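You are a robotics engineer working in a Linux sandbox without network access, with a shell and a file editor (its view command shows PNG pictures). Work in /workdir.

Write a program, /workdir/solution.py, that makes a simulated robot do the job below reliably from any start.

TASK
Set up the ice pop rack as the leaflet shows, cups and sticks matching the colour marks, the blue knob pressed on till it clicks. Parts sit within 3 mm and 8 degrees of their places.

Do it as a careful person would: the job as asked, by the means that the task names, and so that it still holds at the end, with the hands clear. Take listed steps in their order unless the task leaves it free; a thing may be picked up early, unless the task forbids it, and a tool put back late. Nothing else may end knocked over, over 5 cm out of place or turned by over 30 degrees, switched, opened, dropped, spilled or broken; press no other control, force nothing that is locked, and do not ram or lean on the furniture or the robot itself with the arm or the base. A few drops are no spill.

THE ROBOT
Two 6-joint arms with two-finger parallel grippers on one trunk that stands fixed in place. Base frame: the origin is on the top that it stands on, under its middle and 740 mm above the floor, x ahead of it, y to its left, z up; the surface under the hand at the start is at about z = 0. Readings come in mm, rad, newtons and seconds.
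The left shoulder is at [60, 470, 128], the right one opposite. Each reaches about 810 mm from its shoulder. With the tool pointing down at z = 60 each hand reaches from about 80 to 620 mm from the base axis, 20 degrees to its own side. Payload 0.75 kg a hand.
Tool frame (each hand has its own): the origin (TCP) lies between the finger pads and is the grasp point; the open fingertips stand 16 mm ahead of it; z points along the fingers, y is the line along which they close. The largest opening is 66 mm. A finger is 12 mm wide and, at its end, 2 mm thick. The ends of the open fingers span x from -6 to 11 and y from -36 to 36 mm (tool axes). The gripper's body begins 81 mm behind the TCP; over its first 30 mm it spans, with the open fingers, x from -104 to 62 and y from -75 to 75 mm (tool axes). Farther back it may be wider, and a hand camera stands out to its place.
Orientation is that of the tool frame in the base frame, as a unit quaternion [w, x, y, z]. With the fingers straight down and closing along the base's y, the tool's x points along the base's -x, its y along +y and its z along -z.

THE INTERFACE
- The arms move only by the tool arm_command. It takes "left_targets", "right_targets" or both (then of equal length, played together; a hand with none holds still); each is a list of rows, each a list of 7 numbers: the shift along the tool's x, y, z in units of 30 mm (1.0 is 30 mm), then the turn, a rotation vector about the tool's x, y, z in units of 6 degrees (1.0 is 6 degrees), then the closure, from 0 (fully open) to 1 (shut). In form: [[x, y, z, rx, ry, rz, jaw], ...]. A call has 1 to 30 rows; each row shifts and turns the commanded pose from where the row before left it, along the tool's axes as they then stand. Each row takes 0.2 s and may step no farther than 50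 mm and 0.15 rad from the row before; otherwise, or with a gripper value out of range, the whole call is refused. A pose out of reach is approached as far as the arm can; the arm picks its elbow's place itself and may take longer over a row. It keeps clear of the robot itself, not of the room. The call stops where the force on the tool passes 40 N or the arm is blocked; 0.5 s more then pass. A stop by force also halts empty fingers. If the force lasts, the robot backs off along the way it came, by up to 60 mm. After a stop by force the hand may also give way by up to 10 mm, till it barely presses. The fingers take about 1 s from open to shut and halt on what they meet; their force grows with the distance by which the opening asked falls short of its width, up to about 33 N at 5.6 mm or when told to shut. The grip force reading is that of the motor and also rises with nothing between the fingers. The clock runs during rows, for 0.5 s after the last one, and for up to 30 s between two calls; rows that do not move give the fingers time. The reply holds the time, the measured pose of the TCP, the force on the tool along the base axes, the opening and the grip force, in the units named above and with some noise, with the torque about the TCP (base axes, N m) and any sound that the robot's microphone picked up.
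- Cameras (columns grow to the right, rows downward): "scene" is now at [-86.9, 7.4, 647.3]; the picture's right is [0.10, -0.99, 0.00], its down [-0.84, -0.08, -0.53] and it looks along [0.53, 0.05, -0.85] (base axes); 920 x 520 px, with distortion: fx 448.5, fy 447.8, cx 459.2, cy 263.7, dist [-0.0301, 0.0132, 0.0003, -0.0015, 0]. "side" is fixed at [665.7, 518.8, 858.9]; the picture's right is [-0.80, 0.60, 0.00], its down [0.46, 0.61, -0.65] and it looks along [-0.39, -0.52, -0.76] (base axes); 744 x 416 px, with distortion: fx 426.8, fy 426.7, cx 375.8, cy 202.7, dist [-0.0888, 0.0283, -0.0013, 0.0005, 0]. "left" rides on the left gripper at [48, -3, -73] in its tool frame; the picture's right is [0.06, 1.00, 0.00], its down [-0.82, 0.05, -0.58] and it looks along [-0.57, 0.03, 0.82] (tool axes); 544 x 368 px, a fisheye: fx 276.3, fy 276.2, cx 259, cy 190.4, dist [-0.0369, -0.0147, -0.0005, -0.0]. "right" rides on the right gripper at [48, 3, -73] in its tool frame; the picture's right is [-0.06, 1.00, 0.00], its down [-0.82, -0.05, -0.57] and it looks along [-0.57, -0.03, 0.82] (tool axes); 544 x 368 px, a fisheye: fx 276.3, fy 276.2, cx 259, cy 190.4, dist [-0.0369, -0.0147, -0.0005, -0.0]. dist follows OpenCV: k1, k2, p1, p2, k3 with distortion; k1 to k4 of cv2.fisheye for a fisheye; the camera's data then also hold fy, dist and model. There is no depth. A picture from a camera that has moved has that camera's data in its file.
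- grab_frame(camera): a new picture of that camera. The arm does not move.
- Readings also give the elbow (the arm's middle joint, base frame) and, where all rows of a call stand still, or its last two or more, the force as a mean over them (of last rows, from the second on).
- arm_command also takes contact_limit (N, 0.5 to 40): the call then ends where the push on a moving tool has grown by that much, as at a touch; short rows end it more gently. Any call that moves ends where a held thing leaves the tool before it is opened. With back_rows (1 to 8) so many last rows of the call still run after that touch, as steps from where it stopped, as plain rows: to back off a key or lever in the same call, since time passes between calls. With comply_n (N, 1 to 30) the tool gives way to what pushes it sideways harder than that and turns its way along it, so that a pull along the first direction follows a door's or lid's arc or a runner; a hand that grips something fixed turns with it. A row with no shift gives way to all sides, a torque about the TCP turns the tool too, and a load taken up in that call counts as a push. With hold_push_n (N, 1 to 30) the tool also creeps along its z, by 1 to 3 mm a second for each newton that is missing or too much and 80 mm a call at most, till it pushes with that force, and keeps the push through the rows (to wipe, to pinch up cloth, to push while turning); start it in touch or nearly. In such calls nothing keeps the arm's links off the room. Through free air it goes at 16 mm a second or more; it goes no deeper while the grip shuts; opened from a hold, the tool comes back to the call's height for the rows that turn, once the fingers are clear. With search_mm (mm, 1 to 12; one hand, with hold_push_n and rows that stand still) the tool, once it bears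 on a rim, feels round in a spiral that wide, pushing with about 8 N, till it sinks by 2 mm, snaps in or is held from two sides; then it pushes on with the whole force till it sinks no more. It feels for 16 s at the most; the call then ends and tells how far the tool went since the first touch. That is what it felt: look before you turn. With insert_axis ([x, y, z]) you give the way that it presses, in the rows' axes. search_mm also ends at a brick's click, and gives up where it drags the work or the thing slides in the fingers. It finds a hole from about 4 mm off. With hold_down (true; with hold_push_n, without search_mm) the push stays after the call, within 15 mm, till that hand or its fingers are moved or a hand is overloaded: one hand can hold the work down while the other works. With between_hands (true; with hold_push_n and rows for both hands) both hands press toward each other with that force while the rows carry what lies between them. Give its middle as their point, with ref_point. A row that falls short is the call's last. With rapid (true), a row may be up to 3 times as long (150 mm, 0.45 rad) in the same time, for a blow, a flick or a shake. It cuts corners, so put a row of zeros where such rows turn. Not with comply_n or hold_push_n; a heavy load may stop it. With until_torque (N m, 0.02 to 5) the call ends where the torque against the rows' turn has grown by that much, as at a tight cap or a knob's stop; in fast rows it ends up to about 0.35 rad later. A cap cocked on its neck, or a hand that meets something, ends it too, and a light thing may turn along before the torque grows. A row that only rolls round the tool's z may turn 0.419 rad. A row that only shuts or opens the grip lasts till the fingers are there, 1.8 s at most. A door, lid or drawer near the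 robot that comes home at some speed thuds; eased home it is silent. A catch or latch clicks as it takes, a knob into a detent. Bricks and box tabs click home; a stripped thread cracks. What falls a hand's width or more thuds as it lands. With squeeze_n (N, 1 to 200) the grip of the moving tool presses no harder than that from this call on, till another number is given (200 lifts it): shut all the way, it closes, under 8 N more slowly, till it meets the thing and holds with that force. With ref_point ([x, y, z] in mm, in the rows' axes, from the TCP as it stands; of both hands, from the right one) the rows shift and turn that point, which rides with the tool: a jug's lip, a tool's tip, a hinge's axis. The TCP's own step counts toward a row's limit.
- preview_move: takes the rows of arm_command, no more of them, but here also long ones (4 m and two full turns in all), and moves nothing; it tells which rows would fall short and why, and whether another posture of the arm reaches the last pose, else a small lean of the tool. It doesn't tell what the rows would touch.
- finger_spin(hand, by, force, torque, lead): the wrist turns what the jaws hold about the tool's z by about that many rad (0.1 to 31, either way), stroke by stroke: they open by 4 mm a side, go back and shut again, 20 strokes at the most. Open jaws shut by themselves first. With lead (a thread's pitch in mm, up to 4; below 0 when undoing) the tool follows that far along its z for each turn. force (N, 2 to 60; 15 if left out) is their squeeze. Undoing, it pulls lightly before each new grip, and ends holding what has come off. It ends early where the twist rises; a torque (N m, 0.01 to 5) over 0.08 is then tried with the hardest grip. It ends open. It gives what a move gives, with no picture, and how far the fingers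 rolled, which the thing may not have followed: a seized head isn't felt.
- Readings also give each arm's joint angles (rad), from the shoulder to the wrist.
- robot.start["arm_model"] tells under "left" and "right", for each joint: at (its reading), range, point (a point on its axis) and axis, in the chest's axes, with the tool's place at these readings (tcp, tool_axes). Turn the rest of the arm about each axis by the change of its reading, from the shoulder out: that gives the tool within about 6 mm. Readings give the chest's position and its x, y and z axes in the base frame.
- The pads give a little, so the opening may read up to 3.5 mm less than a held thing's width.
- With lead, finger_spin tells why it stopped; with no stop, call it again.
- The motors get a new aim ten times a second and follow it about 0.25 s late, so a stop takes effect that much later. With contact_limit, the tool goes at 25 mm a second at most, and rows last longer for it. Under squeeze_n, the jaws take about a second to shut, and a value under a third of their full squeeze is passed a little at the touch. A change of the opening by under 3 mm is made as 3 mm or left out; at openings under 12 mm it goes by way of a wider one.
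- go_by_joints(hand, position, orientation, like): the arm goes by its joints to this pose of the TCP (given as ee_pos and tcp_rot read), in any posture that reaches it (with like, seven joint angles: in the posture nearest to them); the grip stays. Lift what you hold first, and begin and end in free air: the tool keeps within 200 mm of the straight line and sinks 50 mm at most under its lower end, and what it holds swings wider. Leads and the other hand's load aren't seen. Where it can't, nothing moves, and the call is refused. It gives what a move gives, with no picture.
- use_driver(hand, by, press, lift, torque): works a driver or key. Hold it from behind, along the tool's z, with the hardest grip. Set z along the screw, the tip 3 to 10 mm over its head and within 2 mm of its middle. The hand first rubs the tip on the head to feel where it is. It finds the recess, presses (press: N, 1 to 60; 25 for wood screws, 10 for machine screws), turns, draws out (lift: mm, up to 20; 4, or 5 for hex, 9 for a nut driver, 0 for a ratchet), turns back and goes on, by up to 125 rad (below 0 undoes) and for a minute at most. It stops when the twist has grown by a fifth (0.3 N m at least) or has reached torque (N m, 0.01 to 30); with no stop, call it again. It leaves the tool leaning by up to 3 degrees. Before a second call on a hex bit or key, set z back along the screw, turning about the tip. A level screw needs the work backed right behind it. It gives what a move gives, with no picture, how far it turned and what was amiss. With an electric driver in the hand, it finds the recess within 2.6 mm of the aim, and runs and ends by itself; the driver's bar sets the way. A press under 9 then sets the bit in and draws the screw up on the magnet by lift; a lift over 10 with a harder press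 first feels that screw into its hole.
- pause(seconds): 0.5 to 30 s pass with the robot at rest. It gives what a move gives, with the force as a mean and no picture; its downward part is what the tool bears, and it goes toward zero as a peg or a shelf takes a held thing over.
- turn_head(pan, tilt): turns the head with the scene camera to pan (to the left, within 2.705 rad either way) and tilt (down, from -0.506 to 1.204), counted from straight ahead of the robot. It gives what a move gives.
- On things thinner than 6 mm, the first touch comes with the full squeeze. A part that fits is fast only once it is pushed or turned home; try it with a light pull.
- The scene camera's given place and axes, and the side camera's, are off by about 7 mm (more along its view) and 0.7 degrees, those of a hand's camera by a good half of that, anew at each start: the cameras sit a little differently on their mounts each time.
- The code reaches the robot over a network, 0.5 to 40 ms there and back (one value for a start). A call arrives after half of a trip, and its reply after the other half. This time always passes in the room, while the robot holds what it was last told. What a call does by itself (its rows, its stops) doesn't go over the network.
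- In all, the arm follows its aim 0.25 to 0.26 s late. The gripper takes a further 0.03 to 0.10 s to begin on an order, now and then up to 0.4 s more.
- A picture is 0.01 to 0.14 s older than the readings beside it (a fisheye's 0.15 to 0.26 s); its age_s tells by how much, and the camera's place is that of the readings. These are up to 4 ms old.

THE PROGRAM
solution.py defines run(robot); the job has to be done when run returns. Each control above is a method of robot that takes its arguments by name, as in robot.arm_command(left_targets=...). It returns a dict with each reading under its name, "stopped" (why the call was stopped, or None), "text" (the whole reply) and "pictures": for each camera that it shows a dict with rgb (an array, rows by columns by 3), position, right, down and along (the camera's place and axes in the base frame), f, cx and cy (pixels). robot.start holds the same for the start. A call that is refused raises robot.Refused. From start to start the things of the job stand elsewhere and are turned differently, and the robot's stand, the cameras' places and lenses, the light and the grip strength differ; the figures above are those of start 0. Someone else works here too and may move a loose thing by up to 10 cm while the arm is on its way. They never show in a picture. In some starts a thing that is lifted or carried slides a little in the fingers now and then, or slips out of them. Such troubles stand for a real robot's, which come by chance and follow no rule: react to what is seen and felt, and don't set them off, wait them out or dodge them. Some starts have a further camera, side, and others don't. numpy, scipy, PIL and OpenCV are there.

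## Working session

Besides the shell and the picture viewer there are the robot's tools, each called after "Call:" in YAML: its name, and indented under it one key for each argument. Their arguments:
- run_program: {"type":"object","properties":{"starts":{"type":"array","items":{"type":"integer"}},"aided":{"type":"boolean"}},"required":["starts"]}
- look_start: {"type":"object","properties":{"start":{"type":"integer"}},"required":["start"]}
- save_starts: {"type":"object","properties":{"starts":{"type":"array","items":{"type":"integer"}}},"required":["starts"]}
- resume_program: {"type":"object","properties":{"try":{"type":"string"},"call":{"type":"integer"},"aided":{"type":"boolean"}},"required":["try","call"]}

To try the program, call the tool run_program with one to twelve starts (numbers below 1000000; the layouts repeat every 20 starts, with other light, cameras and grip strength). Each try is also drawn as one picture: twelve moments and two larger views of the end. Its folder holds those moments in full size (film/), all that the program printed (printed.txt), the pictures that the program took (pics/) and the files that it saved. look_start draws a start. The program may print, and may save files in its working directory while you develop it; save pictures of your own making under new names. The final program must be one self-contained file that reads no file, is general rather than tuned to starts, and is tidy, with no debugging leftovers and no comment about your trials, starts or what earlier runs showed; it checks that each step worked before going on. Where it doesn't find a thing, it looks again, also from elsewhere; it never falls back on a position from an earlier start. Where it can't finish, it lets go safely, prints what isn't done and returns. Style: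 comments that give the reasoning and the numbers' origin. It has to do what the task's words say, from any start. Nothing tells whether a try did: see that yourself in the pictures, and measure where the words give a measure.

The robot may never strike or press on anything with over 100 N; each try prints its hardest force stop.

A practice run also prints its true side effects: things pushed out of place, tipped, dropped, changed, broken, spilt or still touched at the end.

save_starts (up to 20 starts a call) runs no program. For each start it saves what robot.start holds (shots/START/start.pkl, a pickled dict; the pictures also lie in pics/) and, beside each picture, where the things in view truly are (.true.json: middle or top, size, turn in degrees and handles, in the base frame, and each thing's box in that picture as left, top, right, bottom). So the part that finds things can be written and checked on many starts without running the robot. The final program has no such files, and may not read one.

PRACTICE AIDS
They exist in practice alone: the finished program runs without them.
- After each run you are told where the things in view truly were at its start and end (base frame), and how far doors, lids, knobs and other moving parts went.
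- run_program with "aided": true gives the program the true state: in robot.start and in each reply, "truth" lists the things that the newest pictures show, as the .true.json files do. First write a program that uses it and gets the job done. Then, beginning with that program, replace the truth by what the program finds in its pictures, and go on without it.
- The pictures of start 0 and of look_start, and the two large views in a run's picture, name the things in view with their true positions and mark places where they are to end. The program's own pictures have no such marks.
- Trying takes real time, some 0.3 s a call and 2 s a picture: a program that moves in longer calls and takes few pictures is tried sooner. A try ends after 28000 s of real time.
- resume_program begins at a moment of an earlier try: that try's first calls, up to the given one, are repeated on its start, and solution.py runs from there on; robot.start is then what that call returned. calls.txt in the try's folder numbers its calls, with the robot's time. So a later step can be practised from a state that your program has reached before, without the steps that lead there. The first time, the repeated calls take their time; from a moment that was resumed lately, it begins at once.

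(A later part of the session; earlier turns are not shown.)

View /tmp/m8.png

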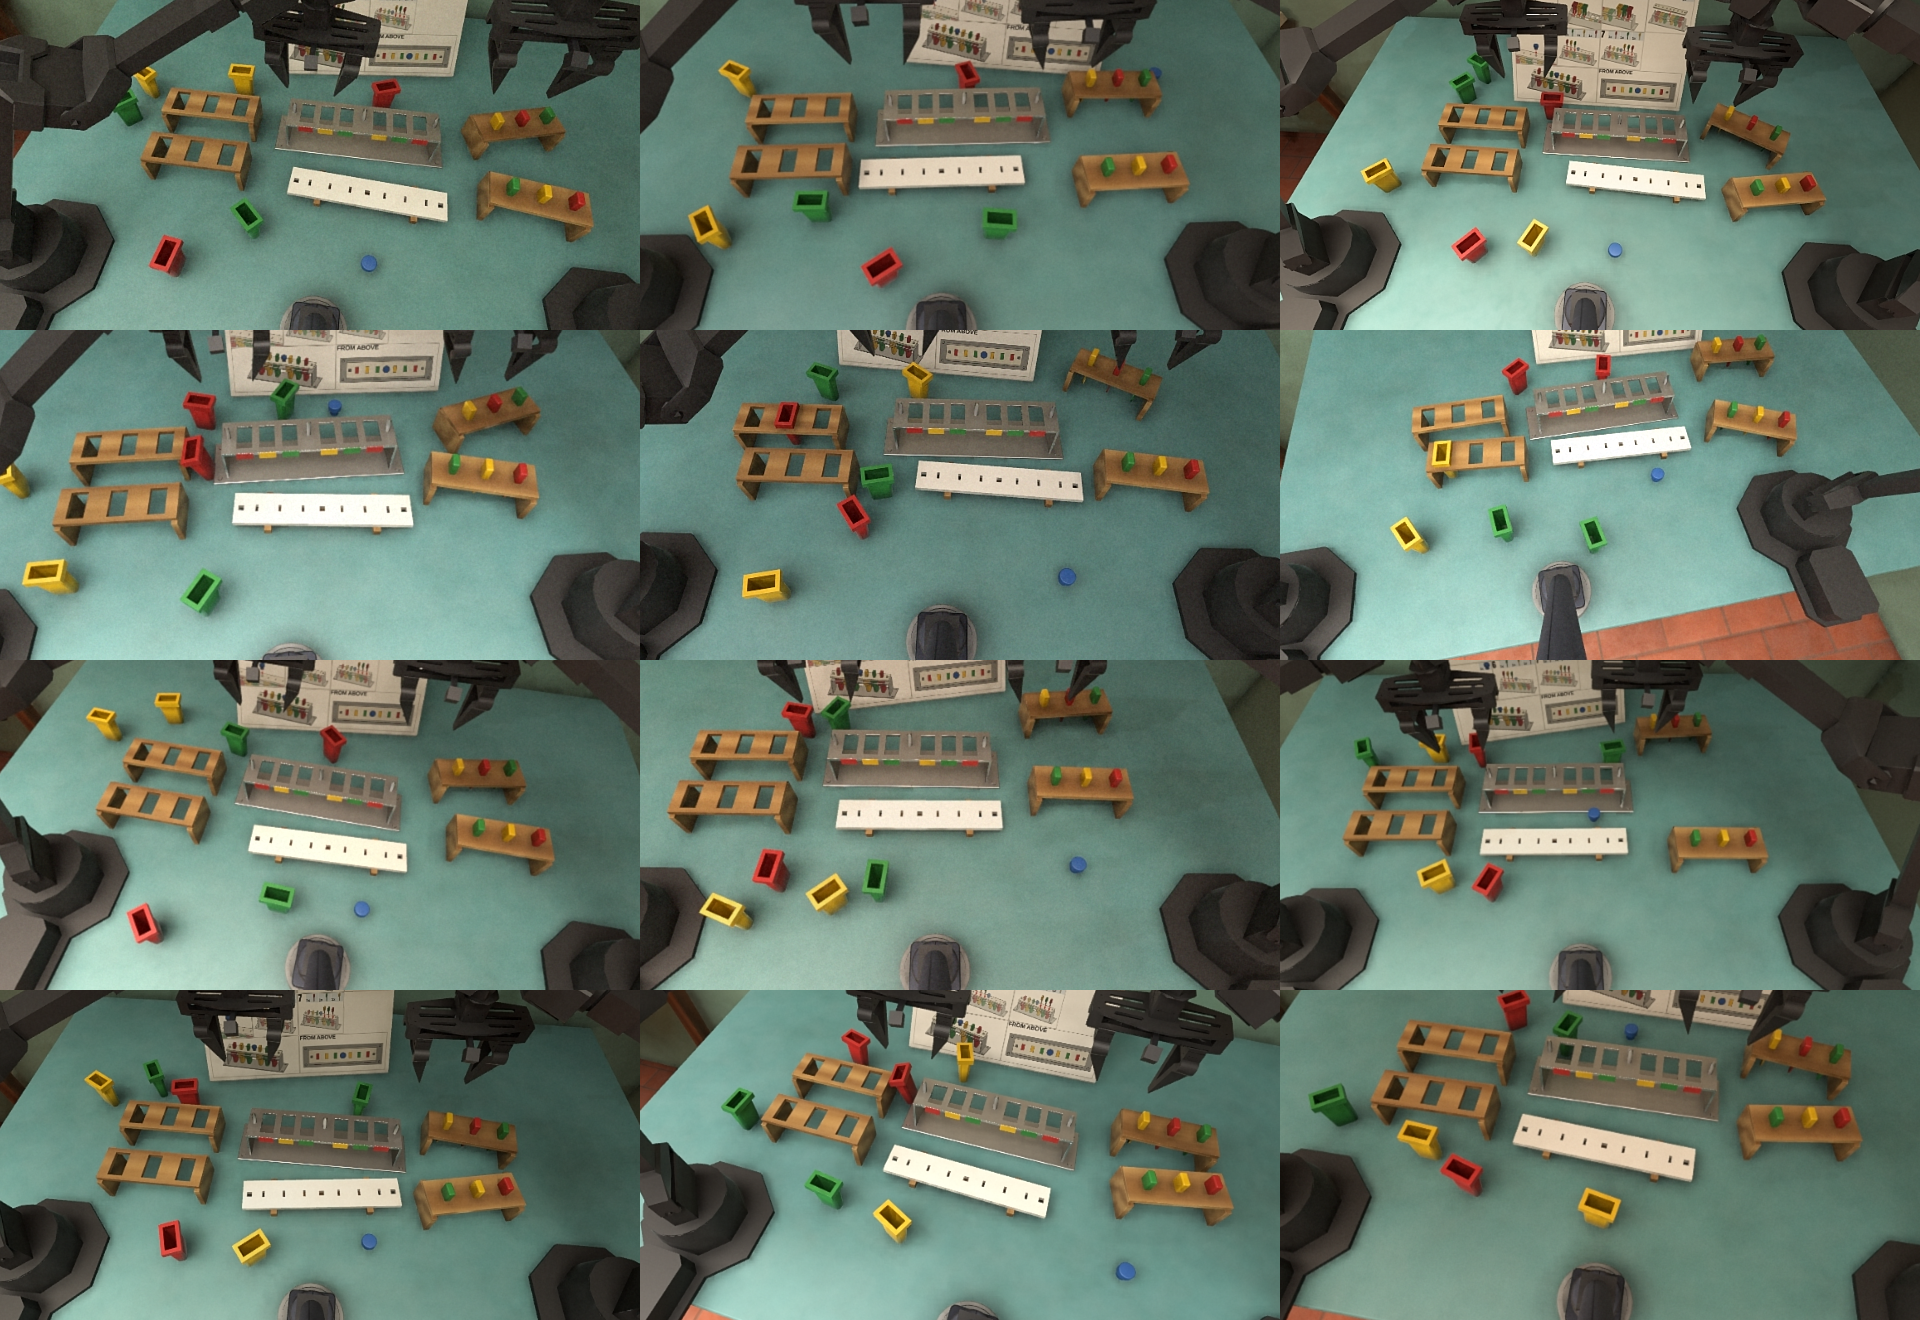

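```bash
cd /workdir; python3 -c "
import json,glob
seen=set()
for i in range(20):
    T={}
    for f in glob.glob(f'shots/{i}/pics/*.true.json'):
        for t in json.load(open(f))['things']:
            T[(t['name'],tuple(t['centre']))]=t
    for (n,c),t in T.items():
        if n not in seen or t.get('tilt',0)!=0 or (n=='lock knob' and c[2]!=13):
            seen.add(n); print(i,t)
"
mkdir -p dev
cat > dev/basic.py <<'EOF'
import numpy as np, pickle, json
from scipy.spatial.transform import Rotation as Rot
def q2R(q): return Rot.from_quat([q[1],q[2],q[3],q[0]]).as_matrix()
def down(yaw,pitch=0):
    # yaw: heading of the tool's -x (the way the camera looks); pitch>0 lifts the fingers forward
    R0=np.array([[-1,0,0],[0,1,0],[0,0,-1.]])
    return Rot.from_euler('z',yaw,degrees=True).as_matrix()@Rot.from_euler('y',-pitch,degrees=True).as_matrix()@R0
class Arm:
    def __init__(s,robot,h):
        s.r=robot; s.h=h; s.last=robot.start
        s.p=np.array(s.last[h+'_ee_pos']); s.R=q2R(s.last[h+'_tcp_rot']); s.jaw=0
    def meas(s): return np.array(s.last[s.h+'_ee_pos']),q2R(s.last[s.h+'_tcp_rot'])
    def rows(s,p,R,step=30,hold=0):
        p=np.array(p,float)
        rv=Rot.from_matrix(s.R.T@R).as_rotvec()
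        n=int(max(1,np.ceil(np.linalg.norm(p-s.p)/step),np.ceil(np.linalg.norm(rv)/.13)))
        out=[];Rc=s.R.copy()
        for i in range(n):
            out.append([*(Rc.T@(p-s.p)/n/30),*(np.degrees(rv)/n/6),s.jaw])
            Rc=Rc@Rot.from_rotvec(rv/n).as_matrix()
        return out+[[0]*6+[s.jaw]]*hold
    def go(s,p,R=None,jaw=None,step=30,hold=0,sync=False,**k):
        if sync: s.p,s.R=s.meas()
        if R is None: R=s.R
        if jaw is not None: s.jaw=jaw
        rows=s.rows(p,R,step,hold)
        for i in range(0,len(rows),30):
            s.last=s.r.arm_command(**{s.h+'_targets':[[float(v) for v in r] for r in rows[i:i+30]]},**k)
        s.p=np.array(p,float); s.R=R
        mp,mR=s.meas()
        print(s.h,'t',s.last['time_s'],'aim',np.round(p,1),'err',np.round(mp-p,1),'rot',np.round(np.degrees(Rot.from_matrix(mR@R.T).as_rotvec()),2),'F',s.last[s.h+'_contact_force'],'w',s.last[s.h+'_width'],s.last['stopped'],list(s.last['pictures']))
        return s.last
EOF
cat dev/basic.py > solution.py; cat >> solution.py <<'EOF'
def run(robot):
    L=Arm(robot,'left');R=Arm(robot,'right')
    print(robot.start.get('truth'))
    r=L.go([250,450,280],down(0))
    print(r['text']); print(r.keys())
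    R.go([250,-450,280],down(0))
    R.go([250,-450,280],down(0))
    R.go([250,-450,280],down(0))
    r=robot.grab_frame(camera='scene'); print(r['text']); print(r.keys())
    robot.turn_head(pan=-0.1,tilt=0.7)
    robot.grab_frame(camera='scene')
    for p,pit in [([400,-70,270],15),([480,-20,260],20),([480,-130,260],20),([460,-20,180],15),([460,-130,180],15)]:
        R.go(p,down(0,pit))
        robot.grab_frame(camera='right')
EOF
```

```text
0 {'name': 'red ice pop cup', 'centre': [451.0, 313.0, 37.0], 'size': [32.0, 52.0, 74.0], 'yaw': -137.0, 'tilt': 0, 'foot_top_z': [0.0, 74.0]}
0 {'name': 'red ice pop stick', 'centre': [272.0, -384.0, 48.0], 'size': [12.0, 24.0, 84.0], 'yaw': -85.0, 'tilt': 0, 'foot_top_z': [6.0, 90.0], 'box': [-22, 78, -7, 102]}
0 {'name': 'yellow ice pop cup', 'centre': [302.0, 429.0, 37.0], 'size': [32.0, 52.0, 74.0], 'yaw': -114.0, 'tilt': 0, 'foot_top_z': [0.0, 74.0], 'box': [447, 106, 493, 154]}
0 {'name': 'yellow ice pop stick', 'centre': [386.0, -274.0, 48.0], 'size': [12.0, 24.0, 84.0], 'yaw': -74.0, 'tilt': 0, 'foot_top_z': [6.0, 90.0], 'box': [16, 138, 35, 162]}
0 {'name': 'green ice pop cup', 'centre': [188.0, 78.0, 37.0], 'size': [32.0, 52.0, 74.0], 'yaw': -176.0, 'tilt': 0, 'foot_top_z': [0.0, 74.0], 'box': [245, -26, 302, 4]}
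0 {'name': 'green ice pop stick', 'centre': [264.0, -280.0, 48.0], 'size': [12.0, 24.0, 84.0], 'yaw': -85.0, 'tilt': 0, 'foot_top_z': [6.0, 90.0], 'box': [-1, 61, 24, 91]}
0 {'name': 'stick guide', 'centre': [174.0, -119.0, 18.0], 'size': [292.0, 56.0, 8.0], 'yaw': -91.0, 'tilt': 0, 'foot_top_z': [14.0, 22.0], 'box': [13, -64, 234, 63]}
0 {'name': 'lock knob', 'centre': [406.0, -128.0, 13.0], 'size': [26.0, 26.0, 26.0], 'yaw': -142.0, 'tilt': 0, 'foot_top_z': [0.0, 26.0], 'box': [104, 134, 123, 154]}
0 {'name': 'stick rest', 'centre': [268.0, -332.0, 31.0], 'size': [168.0, 76.0, 62.0], 'yaw': -85.0, 'tilt': 0, 'foot_top_z': [0.0, 62.0], 'box': [-25, 21, 72, 118]}
1 {'name': 'cup rest', 'centre': [385.0, 255.0, 33.0], 'size': [188.0, 76.0, 66.0], 'yaw': -90.0, 'tilt': 0, 'foot_top_z': [0.0, 66.0], 'box': [285, 83, 449, 175]}
3 {'name': 'yellow ice pop cup', 'centre': [454.0, 241.0, 13.0], 'size': [32.0, 52.0, 74.0], 'yaw': 36.0, 'tilt': 84, 'foot_top_z': [-7.0, 33.0], 'box': [279, 136, 329, 196]}
3 {'name': 'wooden rest', 'centre': [274.0, 15.0, 7.0], 'size': [190.0, 72.0, 14.0], 'yaw': -89.0, 'tilt': 0, 'foot_top_z': [0.0, 14.0], 'box': [69, -21, 229, 76]}
4 {'name': 'red ice pop cup', 'centre': [264.0, 177.0, 37.0], 'size': [32.0, 52.0, 74.0], 'yaw': -54.0, 'tilt': 31, 'foot_top_z': [-4.0, 77.0], 'box': [329, -43, 420, 35]}
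11 {'name': 'red ice pop cup', 'centre': [361.0, 136.0, 38.0], 'size': [32.0, 52.0, 74.0], 'yaw': -92.0, 'tilt': 17, 'foot_top_z': [-2.0, 78.0], 'box': [298, 54, 364, 114]}
18 {'name': 'red ice pop cup', 'centre': [413.0, 234.0, 38.0], 'size': [32.0, 52.0, 74.0], 'yaw': 96.0, 'tilt': 19, 'foot_top_z': [-2.0, 79.0], 'box': [271, 128, 319, 190]}
```

Call:
run_program:
  starts: [0]
  aided: true

```text
start 0: the program ran to its end; ended at 17 s after 17 calls; force stops 0; side effects: none; picture: runs/002_start0/film.png
truly, at the start (base frame, mm): red ice pop cup middle [451.0, 313.0, 37.0], turned -137.0 degrees; red ice pop stick middle [272.0, -384.0, 48.0], turned -85.0 degrees; yellow ice pop cup middle [302.0, 429.0, 37.0], turned -114.0 degrees; yellow ice pop stick middle [386.0, -274.0, 48.0], turned -74.0 degrees; green ice pop cup middle [188.0, 78.0, 37.0], turned -176.0 degrees; green ice pop stick middle [264.0, -280.0, 48.0], turned -85.0 degrees; yellow ice pop cup middle [441.0, 155.0, 37.0], turned -13.0 degrees; yellow ice pop stick middle [268.0, -332.0, 48.0], turned -85.0 degrees; green ice pop cup middle [75.0, 130.0, 37.0], turned 174.0 degrees; green ice pop stick middle [415.0, -374.0, 48.0], turned -74.0 degrees; red ice pop cup middle [426.0, -13.0, 37.0], turned 140.0 degrees; red ice pop stick middle [401.0, -324.0, 48.0], turned -74.0 degrees; stick guide middle [174.0, -119.0, 18.0], turned -91.0 degrees; lock knob middle [406.0, -128.0, 13.0], turned -142.0 degrees; stick rest middle [268.0, -332.0, 31.0], turned -85.0 degrees; stick rest middle [401.0, -324.0, 31.0], turned -74.0 degrees
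truly, at the end (base frame, mm): red ice pop cup middle [451.0, 313.0, 37.0], turned -137.0 degrees; red ice pop stick middle [272.0, -384.0, 48.0], turned -85.0 degrees; yellow ice pop cup middle [302.0, 429.0, 37.0], turned -114.0 degrees; yellow ice pop stick middle [386.0, -274.0, 48.0], turned -74.0 degrees; green ice pop cup middle [188.0, 78.0, 37.0], turned -176.0 degrees; green ice pop stick middle [264.0, -280.0, 48.0], turned -85.0 degrees; yellow ice pop cup middle [441.0, 155.0, 37.0], turned -13.0 degrees; yellow ice pop stick middle [268.0, -332.0, 48.0], turned -85.0 degrees; green ice pop cup middle [75.0, 130.0, 37.0], turned 174.0 degrees; green ice pop stick middle [415.0, -374.0, 48.0], turned -74.0 degrees; red ice pop cup middle [426.0, -13.0, 37.0], turned 140.0 degrees; red ice pop stick middle [401.0, -324.0, 48.0], turned -74.0 degrees; stick guide middle [174.0, -119.0, 18.0], turned -91.0 degrees; lock knob middle [406.0, -128.0, 13.0], turned -142.0 degrees; stick rest middle [401.0, -324.0, 31.0], turned -74.0 degrees; stick rest middle [268.0, -332.0, 31.0], turned -85.0 degrees
w': -85.0, 'tilt': 0, 'foot_top_z': [0.0, 62.0]}, {'name': 'stick rest', 'centre': [401.0, -324.0, 31.0], 'size': [168.0, 76.0, 62.0], 'yaw': -74.0, 'tilt': 0, 'foot_top_z': [0.0, 62.0]}]
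left t 3.4 aim [250 450 280] err [ 2.2 -0.3 -1.7] rot [-0.57  0.34  0.  ] F [9.4, -0.5, 6.1] w 66.0 None []
time_s: 3.4
left_ee_pos: [252.2, 449.7, 278.3]
left_tcp_rot: [-0.003, 0.0, 1.0, -0.005]
left_contact_force: [9.4, -0.5, 6.1]
left_torque: [0.04, -0.27, 0.05]
left_width: 66.0
left_finger_force: 0.1
left_joint angles: [0.094, -0.527, 0.0, 1.894, 0.012, 1.78, 0.094]
left_elbow: [-39.0, 479.0, 417.0]
right_ee_pos: [313.8, -164.2, 259.3]
right_tcp_rot: [-0.003, 0.0, 1.0, -0.003]
right_contact_force: [1.9, 3.1, 3.1]
right_torque: [-0.11, 0.1, -0.01]
right_width: 66.0
right_finger_force: 0.1
right_joint angles: [0.878, 0.147, 0.0, 1.281, 0.002, 1.724, 0.876]
right_elbow: [126.1, -391.1, 416.1]
left joints allow a turn about the tool's z of: [3.142, -2.967]
chest position: [0.1, 0.2, 128.0]
chest axes: [[1.0, 0.0, 0.0], [0.0, 1.0, 0.0], [0.0, 0.0, 1.0]]
head pan, tilt: [0.099, 1.009]
dict_keys(['stopped', 'text', 'time_s', 'left_ee_pos', 'left_tcp_rot', 'left_contact_force', 'left_torque', 'left_width', 'left_finger_force', 'left_joint angles', 'left_elbow', 'right_ee_pos', 'right_tcp_rot', 'right_contact_force', 'right_torque', 'right_width', 'right_finger_force', 'right_joint angles', 'right_elbow', "left joints allow a turn about the tool's z of", 'chest position', 'chest axes', 'head pan, tilt', 'truth', 'pictures'])
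right t 5.9 aim [ 250 -450  280] err [ 2.2  3.2 -1.3] rot [0.57 0.23 0.11] F [8.1, 1.7, 5.4] w 66.0 None []
right t 6.6 aim [ 250 -450  280] err [ 1.7  1.8 -1.4] rot [0.57 0.23 0.  ] F [7.5, 2.0, 4.0] w 66.0 None []
right t 7.4 aim [ 250 -450  280] err [ 1.6  1.8 -1.4] rot [0.57 0.23 0.  ] F [7.2, 2.0, 3.7] w 66.0 None []
taken
dict_keys(['stopped', 'text', 'taken', 'truth', 'pictures'])
right t 12.0 aim [400 -70 270] err [-0.9 -3.1  0.9] rot [ 0.26  0.41 -0.2 ] F [-12.0, -17.4, -12.7] w 66.0 None []
right t 12.8 aim [480 -20 260] err [-67.2 -41.    7. ] rot [0.21 4.13 0.15] F [-8.7, -13.0, -7.3] w 66.0 None []
right t 14.3 aim [ 480 -130  260] err [-61.8 -37.3  -1.1] rot [-0.7   4.94 -0.01] F [13.3, 13.9, 7.5] w 66.0 None []
right t 15.9 aim [460 -20 180] err [-70.2 -44.   10.8] rot [ 0.03  3.75 -0.23] F [-11.0, -16.0, -7.8] w 66.0 None []
right t 17.2 aim [ 460 -130  180] err [-69.5 -38.1   1.2] rot [-0.81  4.9   0.01] F [10.3, 12.9, 4.2] w 66.0 None []
```

```bash
cd /workdir; ls runs/002_start0 runs/002_start0/*/; cat runs/002_start0/calls.txt | cut -c1-200; python3 -c "
import cv2,glob,numpy as np
fs=sorted(glob.glob('runs/002_start0/pics/*right.png'))[-5:]
ims=[cv2.resize(cv2.imread(f)[::-1,::-1],None,fx=1.8,fy=1.8,interpolation=cv2.INTER_CUBIC) for f in fs[:4]]
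cv2.imwrite('/tmp/a.png',np.vstack([np.hstack(ims[:2]),np.hstack(ims[2:])]))
f=sorted(glob.glob('runs/002_start0/pics/*scene.png'))[-1]
cv2.imwrite('/tmp/b.png',cv2.resize(cv2.imread(f)[130:470,290:630],None,fx=4,fy=4,interpolation=cv2.INTER_CUBIC))
"
```

```text
runs/002_start0:
calls.txt
film
film.png
pics
printed.txt
solution.py

runs/002_start0/film/:
00_0s.png
01_0s.png
02_6s.png
03_6s.png
04_7s.png
05_7s.png
06_9s.png
07_9s.png
08_14s.png
09_14s.png
10_17s.png
11_17s.png

runs/002_start0/pics/:
000_left.json
000_left.png
000_right.json
000_right.png
000_scene.json
000_scene.png
000_side.json
000_side.png
006_scene.json
006_scene.png
008_scene.json
008_scene.png
010_right.json
010_right.png
012_right.json
012_right.png
015_right.json
015_right.png
017_right.json
017_right.png
019_right.json
019_right.png
1 3.4 s arm_command
2 5.9 s arm_command
3 6.6 s arm_command
4 7.4 s arm_command
5 7.4 s grab_frame
6 8.7 s turn_head
7 8.7 s grab_frame
8 12.0 s arm_command
9 12.1 s grab_frame
10 12.8 s arm_command
11 12.8 s grab_frame
12 14.3 s arm_command
13 14.3 s grab_frame
14 15.9 s arm_command
15 15.9 s grab_frame
16 17.2 s arm_command
17 17.3 s grab_frame
```

View /tmp/a.png

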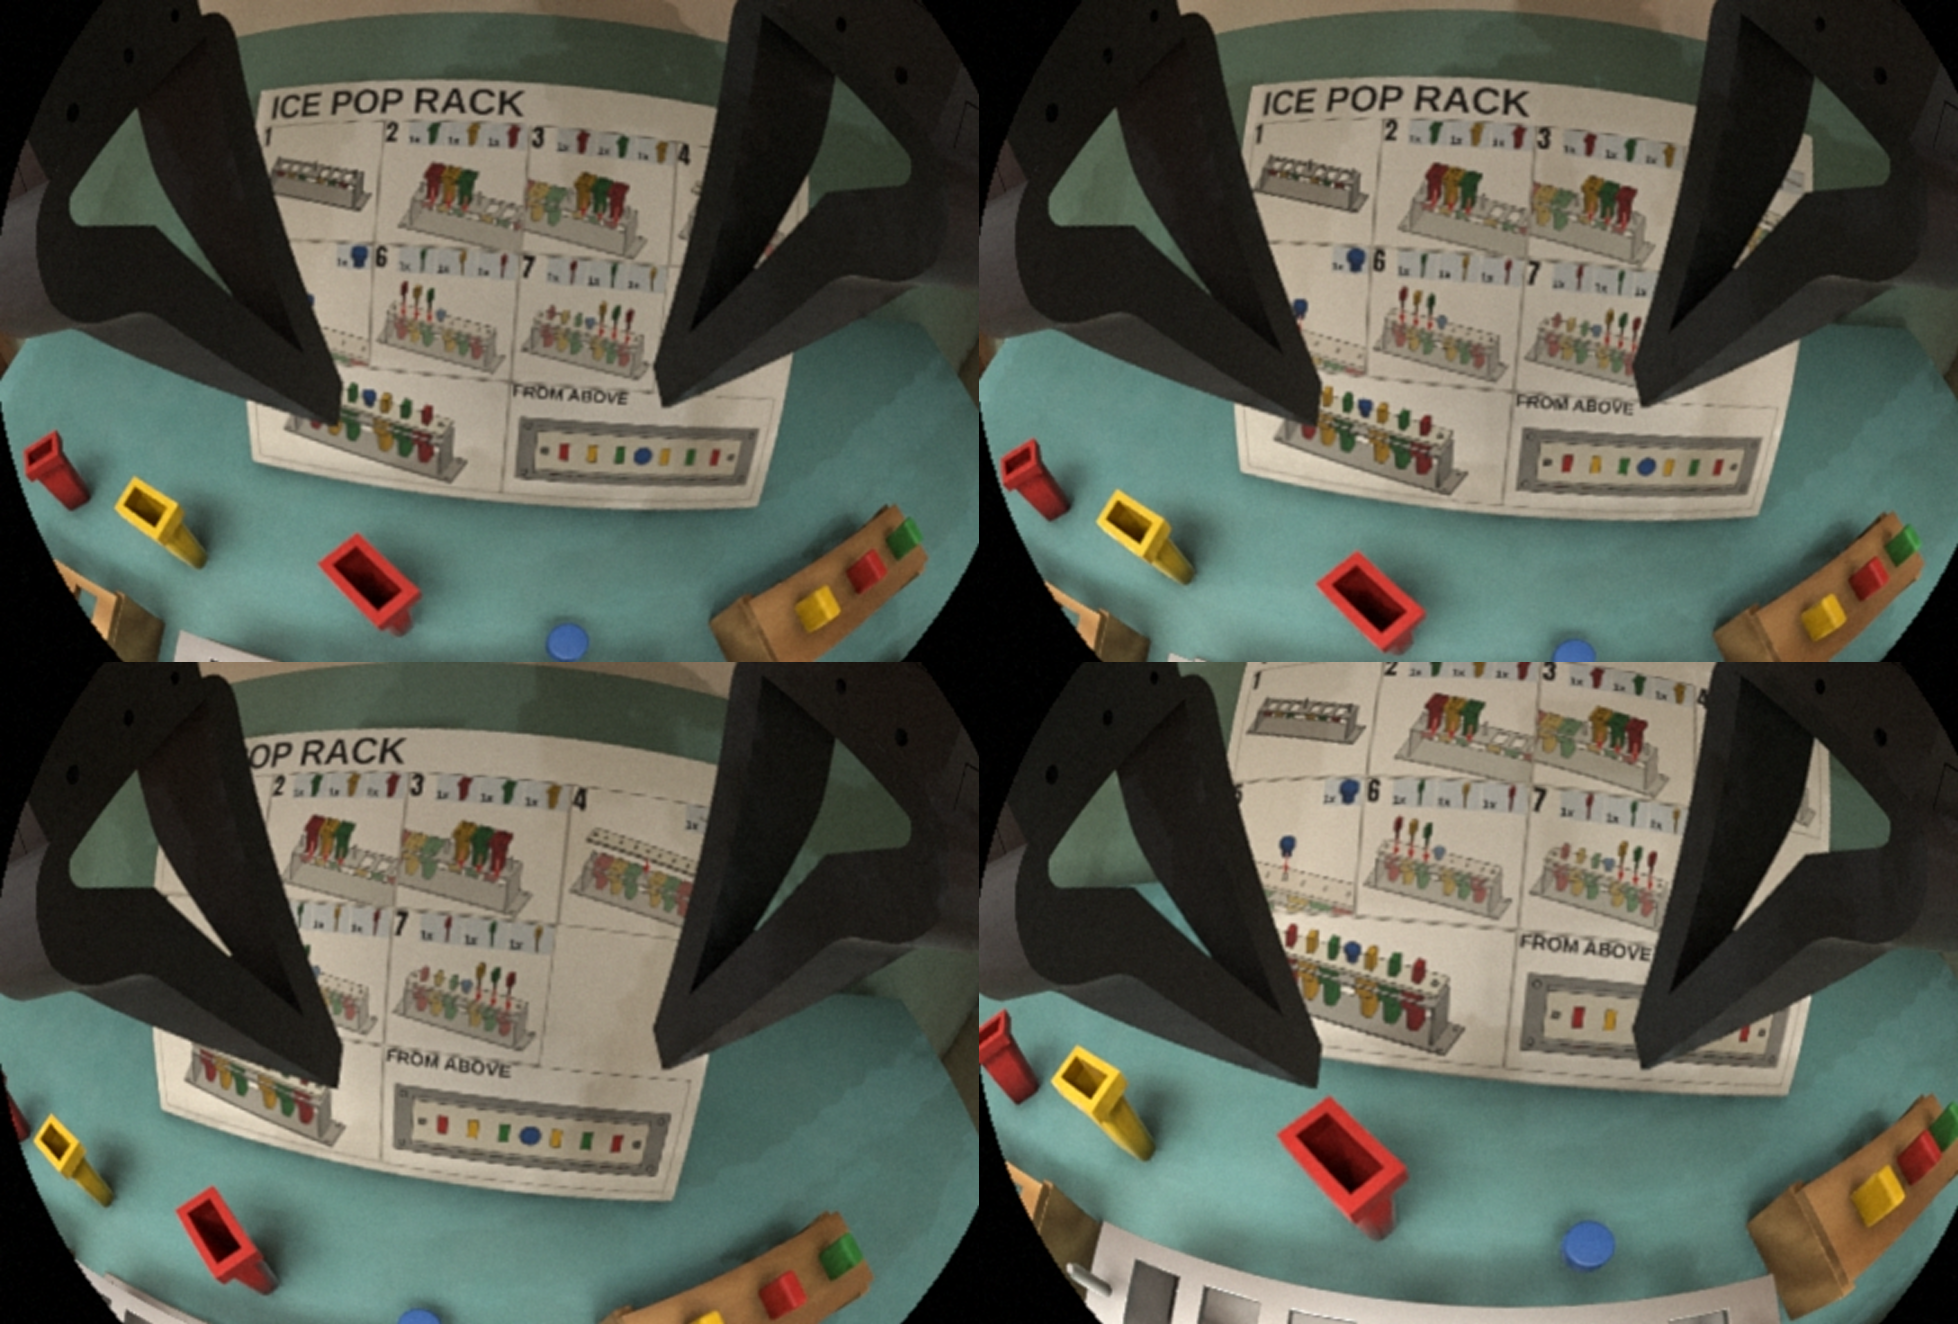

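View /tmp/b.png

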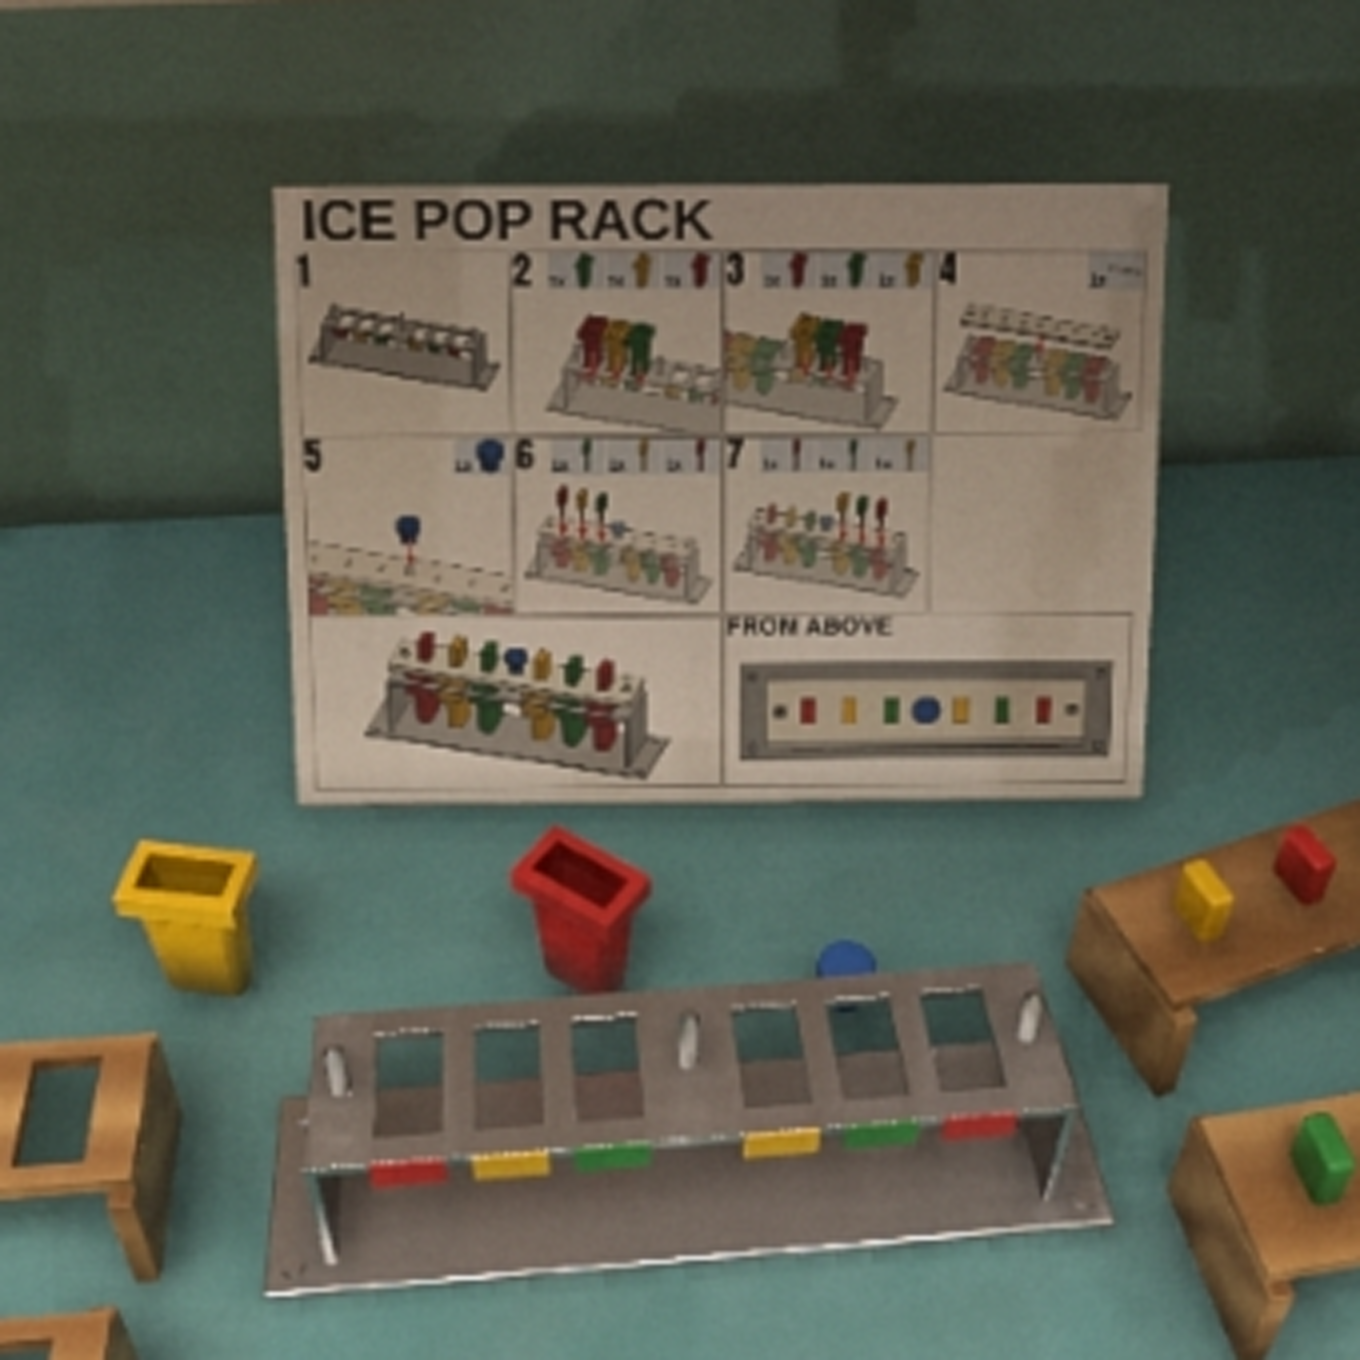

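```bash
cd /workdir
cat > dev/basic.py <<'EOF'
import numpy as np, pickle, json
from scipy.spatial.transform import Rotation as Rot
def q2R(q): return Rot.from_quat([q[1],q[2],q[3],q[0]]).as_matrix()
def down(yaw,pitch=0):
    R0=np.array([[-1,0,0],[0,1,0],[0,0,-1.]])
    return Rot.from_euler('z',yaw,degrees=True).as_matrix()@Rot.from_euler('y',-pitch,degrees=True).as_matrix()@R0
class Log:
    def __init__(s,robot): s._r=robot; s.start=robot.start; s.Refused=robot.Refused; s.log=[]; s.note=None; s._add('start',{},robot.start)
    def _add(s,n,k,r):
        d={a:b for a,b in r.items() if a!='pictures'}
        d['pictures']={c:dict(p) for c,p in r.get('pictures',{}).items()}
        s.log.append((n,k,d,s.note))
    def __getattr__(s,n):
        def f(**k):
            r=getattr(s._r,n)(**k); s._add(n,k,r); return r
        return f
    def save(s): pickle.dump(s.log,open('log.pkl','wb'))
class Arm:
    def __init__(s,robot,h):
        s.r=robot; s.h=h; s.last=robot.start
        s.p=np.array(s.last[h+'_ee_pos']); s.R=q2R(s.last[h+'_tcp_rot']); s.jaw=0; s.quiet=False
    def reach(s,p,R): return np.linalg.norm(np.array(p)-199.7*R[:,2]-[60,470 if s.h=='left' else -470,128])
    def meas(s): return np.array(s.last[s.h+'_ee_pos']),q2R(s.last[s.h+'_tcp_rot'])
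    def rows(s,p,R,step=30,hold=0):
        p=np.array(p,float)
        rv=Rot.from_matrix(s.R.T@R).as_rotvec()
        n=int(max(1,np.ceil(np.linalg.norm(p-s.p)/step),np.ceil(np.linalg.norm(rv)/.13)))
        out=[];Rc=s.R.copy()
        for i in range(n):
            out.append([*(Rc.T@(p-s.p)/n/30),*(np.degrees(rv)/n/6),s.jaw])
            Rc=Rc@Rot.from_rotvec(rv/n).as_matrix()
        return out+[[0]*6+[s.jaw]]*hold
    def go(s,p,R=None,jaw=None,step=30,hold=0,sync=False,**k):
        if sync: s.p,s.R=s.meas()
        if R is None: R=s.R
        if s.reach(p,R)>592: print('skip',p,s.reach(p,R)); return None
        if jaw is not None: s.jaw=jaw
        rows=s.rows(p,R,step,hold)
        s.r.note=(s.h,np.array(p,float),R)
        for i in range(0,len(rows),30):
            s.last=s.r.arm_command(**{s.h+'_targets':[[float(v) for v in r] for r in rows[i:i+30]]},**k)
        s.p=np.array(p,float); s.R=R
        mp,mR=s.meas()
        if not s.quiet or s.last['stopped'] or np.linalg.norm(mp-p)>12: print(s.h,'t',s.last['time_s'],'aim',np.round(p,1),'err',np.round(mp-p,1),'rot',np.round(np.degrees(Rot.from_matrix(mR@R.T).as_rotvec()),2),'F',s.last[s.h+'_contact_force'],'w',s.last[s.h+'_width'],s.last['stopped'])
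        return s.last
EOF
cat dev/basic.py > solution.py; cat >> solution.py <<'EOF'
def run(robot):
    robot=Log(robot)
    try: work(robot)
    finally: robot.save()
def work(robot):
    L=Arm(robot,'left');R=Arm(robot,'right'); L.quiet=R.quiet=True
    L.go([280,400,250],down(-45)); R.go([280,-400,250],down(45))
    robot.grab_frame(camera='scene')
    for p,yaw,pit in [([330,-200,200],90,0),([350,-130,150],90,0),([350,-60,150],90,20),([350,10,150],90,35),([350,-100,160],90,35),([350,-100,140],45,15),([350,-100,140],0,0),([350,-60,140],0,30),([300,-120,100],0,45),([350,-120,150],-45,0),([350,-160,150],-90,0),([350,-80,150],-90,-20),([350,-150,190],0,0),([240,-60,110],0,0),([240,-140,70],0,0),([240,-100,80],90,0),([240,-100,150],90,0),([330,-150,170],140,0),([330,-150,160],180,0),([280,-400,250],45,0)]:
        if R.go(p,down(yaw,pit),hold=2): robot.grab_frame(camera='right')
    for p,yaw,pit in [([330,120,200],-90,0),([350,50,150],-90,0),([350,0,150],-90,20),([350,-80,150],-90,35),([350,40,160],-90,35),([350,30,140],-45,15),([350,30,140],0,0),([350,0,140],0,30),([350,30,150],45,0),([350,60,150],90,0),([350,0,150],90,-20),([350,60,180],0,0),([240,30,80],0,0),([330,60,170],-100,0),([330,60,160],-180,0),([280,400,250],-45,0)]:
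        if L.go(p,down(yaw,pit),hold=2): robot.grab_frame(camera='left')
    # small steps
    p0=np.array([350,-80,170.]);R0=down(90,20)
    R.go(p0,R0,hold=3)
    for ax in range(3):
        for d in [1,2,3,5,8,7,6,5,4,2,0,-2,-5,-8,0]:
            p=p0.copy();p[ax]+=d;R.go(p,R0)
    for i in range(3): R.go(p0,R0,hold=10)
EOF
```

```text
(no output)
```

Call:
run_program:
  starts: [1]
  aided: true

```text
start 1: the program ran to its end; ended at 132 s after 124 calls; force stops 0; side effects: none; picture: runs/003_start1/film.png
truly, at the start (base frame, mm): red ice pop cup middle [209.0, 390.0, 37.0], turned 65.0 degrees; red ice pop stick middle [247.0, -370.0, 48.0], turned -123.0 degrees; yellow ice pop cup middle [124.0, 175.0, 37.0], turned 30.0 degrees; yellow ice pop stick middle [478.0, -230.0, 48.0], turned -102.0 degrees; green ice pop cup middle [305.0, 396.0, 37.0], turned -47.0 degrees; green ice pop stick middle [303.0, -283.0, 48.0], turned -123.0 degrees; yellow ice pop cup middle [169.0, 261.0, 37.0], turned 73.0 degrees; yellow ice pop stick middle [275.0, -326.0, 48.0], turned -123.0 degrees; green ice pop cup middle [129.0, 78.0, 37.0], turned -172.0 degrees; green ice pop stick middle [457.0, -331.0, 48.0], turned -102.0 degrees; red ice pop cup middle [486.0, 11.0, 37.0], turned -59.0 degrees; red ice pop stick middle [468.0, -280.0, 48.0], turned -102.0 degrees; stick guide middle [237.0, -54.0, 18.0], turned -98.0 degrees; lock knob middle [111.0, 2.0, 13.0], turned 6.0 degrees; cup rest middle [385.0, 255.0, 33.0], turned -90.0 degrees; cup rest middle [270.0, 255.0, 33.0], turned -90.0 degrees
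truly, at the end (base frame, mm): red ice pop cup middle [209.0, 390.0, 37.0], turned 65.0 degrees; red ice pop stick middle [247.0, -370.0, 48.0], turned -123.0 degrees; yellow ice pop cup middle [124.0, 175.0, 37.0], turned 30.0 degrees; yellow ice pop stick middle [478.0, -230.0, 48.0], turned -102.0 degrees; green ice pop cup middle [305.0, 396.0, 37.0], turned -47.0 degrees; green ice pop stick middle [303.0, -283.0, 48.0], turned -123.0 degrees; yellow ice pop cup middle [169.0, 261.0, 37.0], turned 73.0 degrees; yellow ice pop stick middle [275.0, -326.0, 48.0], turned -123.0 degrees; green ice pop cup middle [129.0, 78.0, 37.0], turned -172.0 degrees; green ice pop stick middle [457.0, -331.0, 48.0], turned -102.0 degrees; red ice pop cup middle [486.0, 11.0, 37.0], turned -59.0 degrees; red ice pop stick middle [468.0, -280.0, 48.0], turned -102.0 degrees; stick guide middle [237.0, -54.0, 18.0], turned -98.0 degrees; lock knob middle [111.0, 2.0, 13.0], turned 6.0 degrees; wooden rest middle [237.0, -54.0, 7.0], turned -98.0 degrees; cup rest middle [270.0, 255.0, 33.0], turned -90.0 degrees
right t 20.2 aim [350 -60 140] err [  1.    0.3 -12.5] rot [-1.45  0.57  0.09] F [8.6, 17.3, 0.5] w 66.0 None
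right t 40.5 aim [ 240 -100  150] err [  0.8  -2.2 -12.9] rot [-1.78  0.32 -0.4 ] F [-0.2, 0.5, -8.0] w 66.0 None
left t 55.5 aim [350   0 150] err [ -0.6  -0.4 -14.3] rot [1.45 0.67 0.05] F [12.5, -19.0, 1.6] w 66.0 None
left t 65.5 aim [350   0 140] err [  0.4   0.3 -14.6] rot [1.58 0.45 0.3 ] F [8.4, -21.2, 1.3] w 66.0 None
left t 70.4 aim [350  60 150] err [ -1.2  -1.7 -12. ] rot [ 1.38  0.89 -0.65] F [10.7, -16.5, 2.7] w 66.0 None
left t 71.9 aim [350   0 150] err [ -0.4  -0.6 -14.2] rot [ 1.61  0.61 -0.27] F [13.3, -17.7, 2.2] w 66.0 None
right t 113.0 aim [350. -88. 170.] err [  1.6   1.6 -11.8] rot [-1.36  1.08 -0.06] F [12.6, 14.2, 2.7] w 66.0 None
```

```bash
cd /workdir; ls -la runs/003_start1; grep skip runs/003_start1/printed.txt; cat > dev/util.py <<'EOF'
import pickle,cv2,numpy as np,glob,json
def load(run):
    return pickle.load(open(glob.glob(f'/workdir/runs/{run:03d}_*/log.pkl')[0],'rb'))
def shots(log):
    out=[];last=log[0][2]
    for i,(n,k,r,note) in enumerate(log):
        if 'left_ee_pos' in r: last=r
        if n=='grab_frame': out.append((k['camera'],r['pictures'][k['camera']],last,r.get('truth'),i))
    return out
def sheet(ims,cols,path='/tmp/a.png',scale=1,labels=None):
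    ims=[cv2.resize(np.ascontiguousarray(i),None,fx=scale,fy=scale,interpolation=cv2.INTER_CUBIC if scale>1 else cv2.INTER_AREA) for i in ims]
    if labels is not None:
        for i,l in zip(ims,labels): cv2.putText(i,str(l),(5,18),0,.6,(255,255,255),2)
    h=max(i.shape[0] for i in ims);w=max(i.shape[1] for i in ims)
    rows=-(-len(ims)//cols);S=np.zeros((rows*h,cols*w,3),np.uint8)
    for k,i in enumerate(ims): S[k//cols*h:k//cols*h+i.shape[0],k%cols*w:k%cols*w+i.shape[1]]=i
    cv2.imwrite(path,S[...,::-1])
EOF
cd dev; python3 -c "
from util import *
S=shots(load(3))
idx=[2,3,4,7,8,9,12,15,16,23,28,33]
sheet([S[i][1]['rgb'][::-1,::-1] for i in idx],3,scale=1.2,labels=idx)
"
```

```text
total 27944
drwxr-xr-x 4 agent agent     4096 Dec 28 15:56 .
drwxr-xr-x 4 agent agent     4096 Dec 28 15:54 ..
-rw-r--r-- 1 agent agent     2738 Jan  1  1970 calls.txt
drwxr-xr-x 2 agent agent     4096 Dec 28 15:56 film
-rw-r--r-- 1 agent agent  1425287 Jan  1  1970 film.png
-rw-r--r-- 1 agent agent 27158282 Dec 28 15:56 log.pkl
drwxr-xr-x 2 agent agent     4096 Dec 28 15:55 pics
-rw-r--r-- 1 agent agent      776 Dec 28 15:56 printed.txt
-rw-r--r-- 1 agent agent     3971 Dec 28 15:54 solution.py
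```

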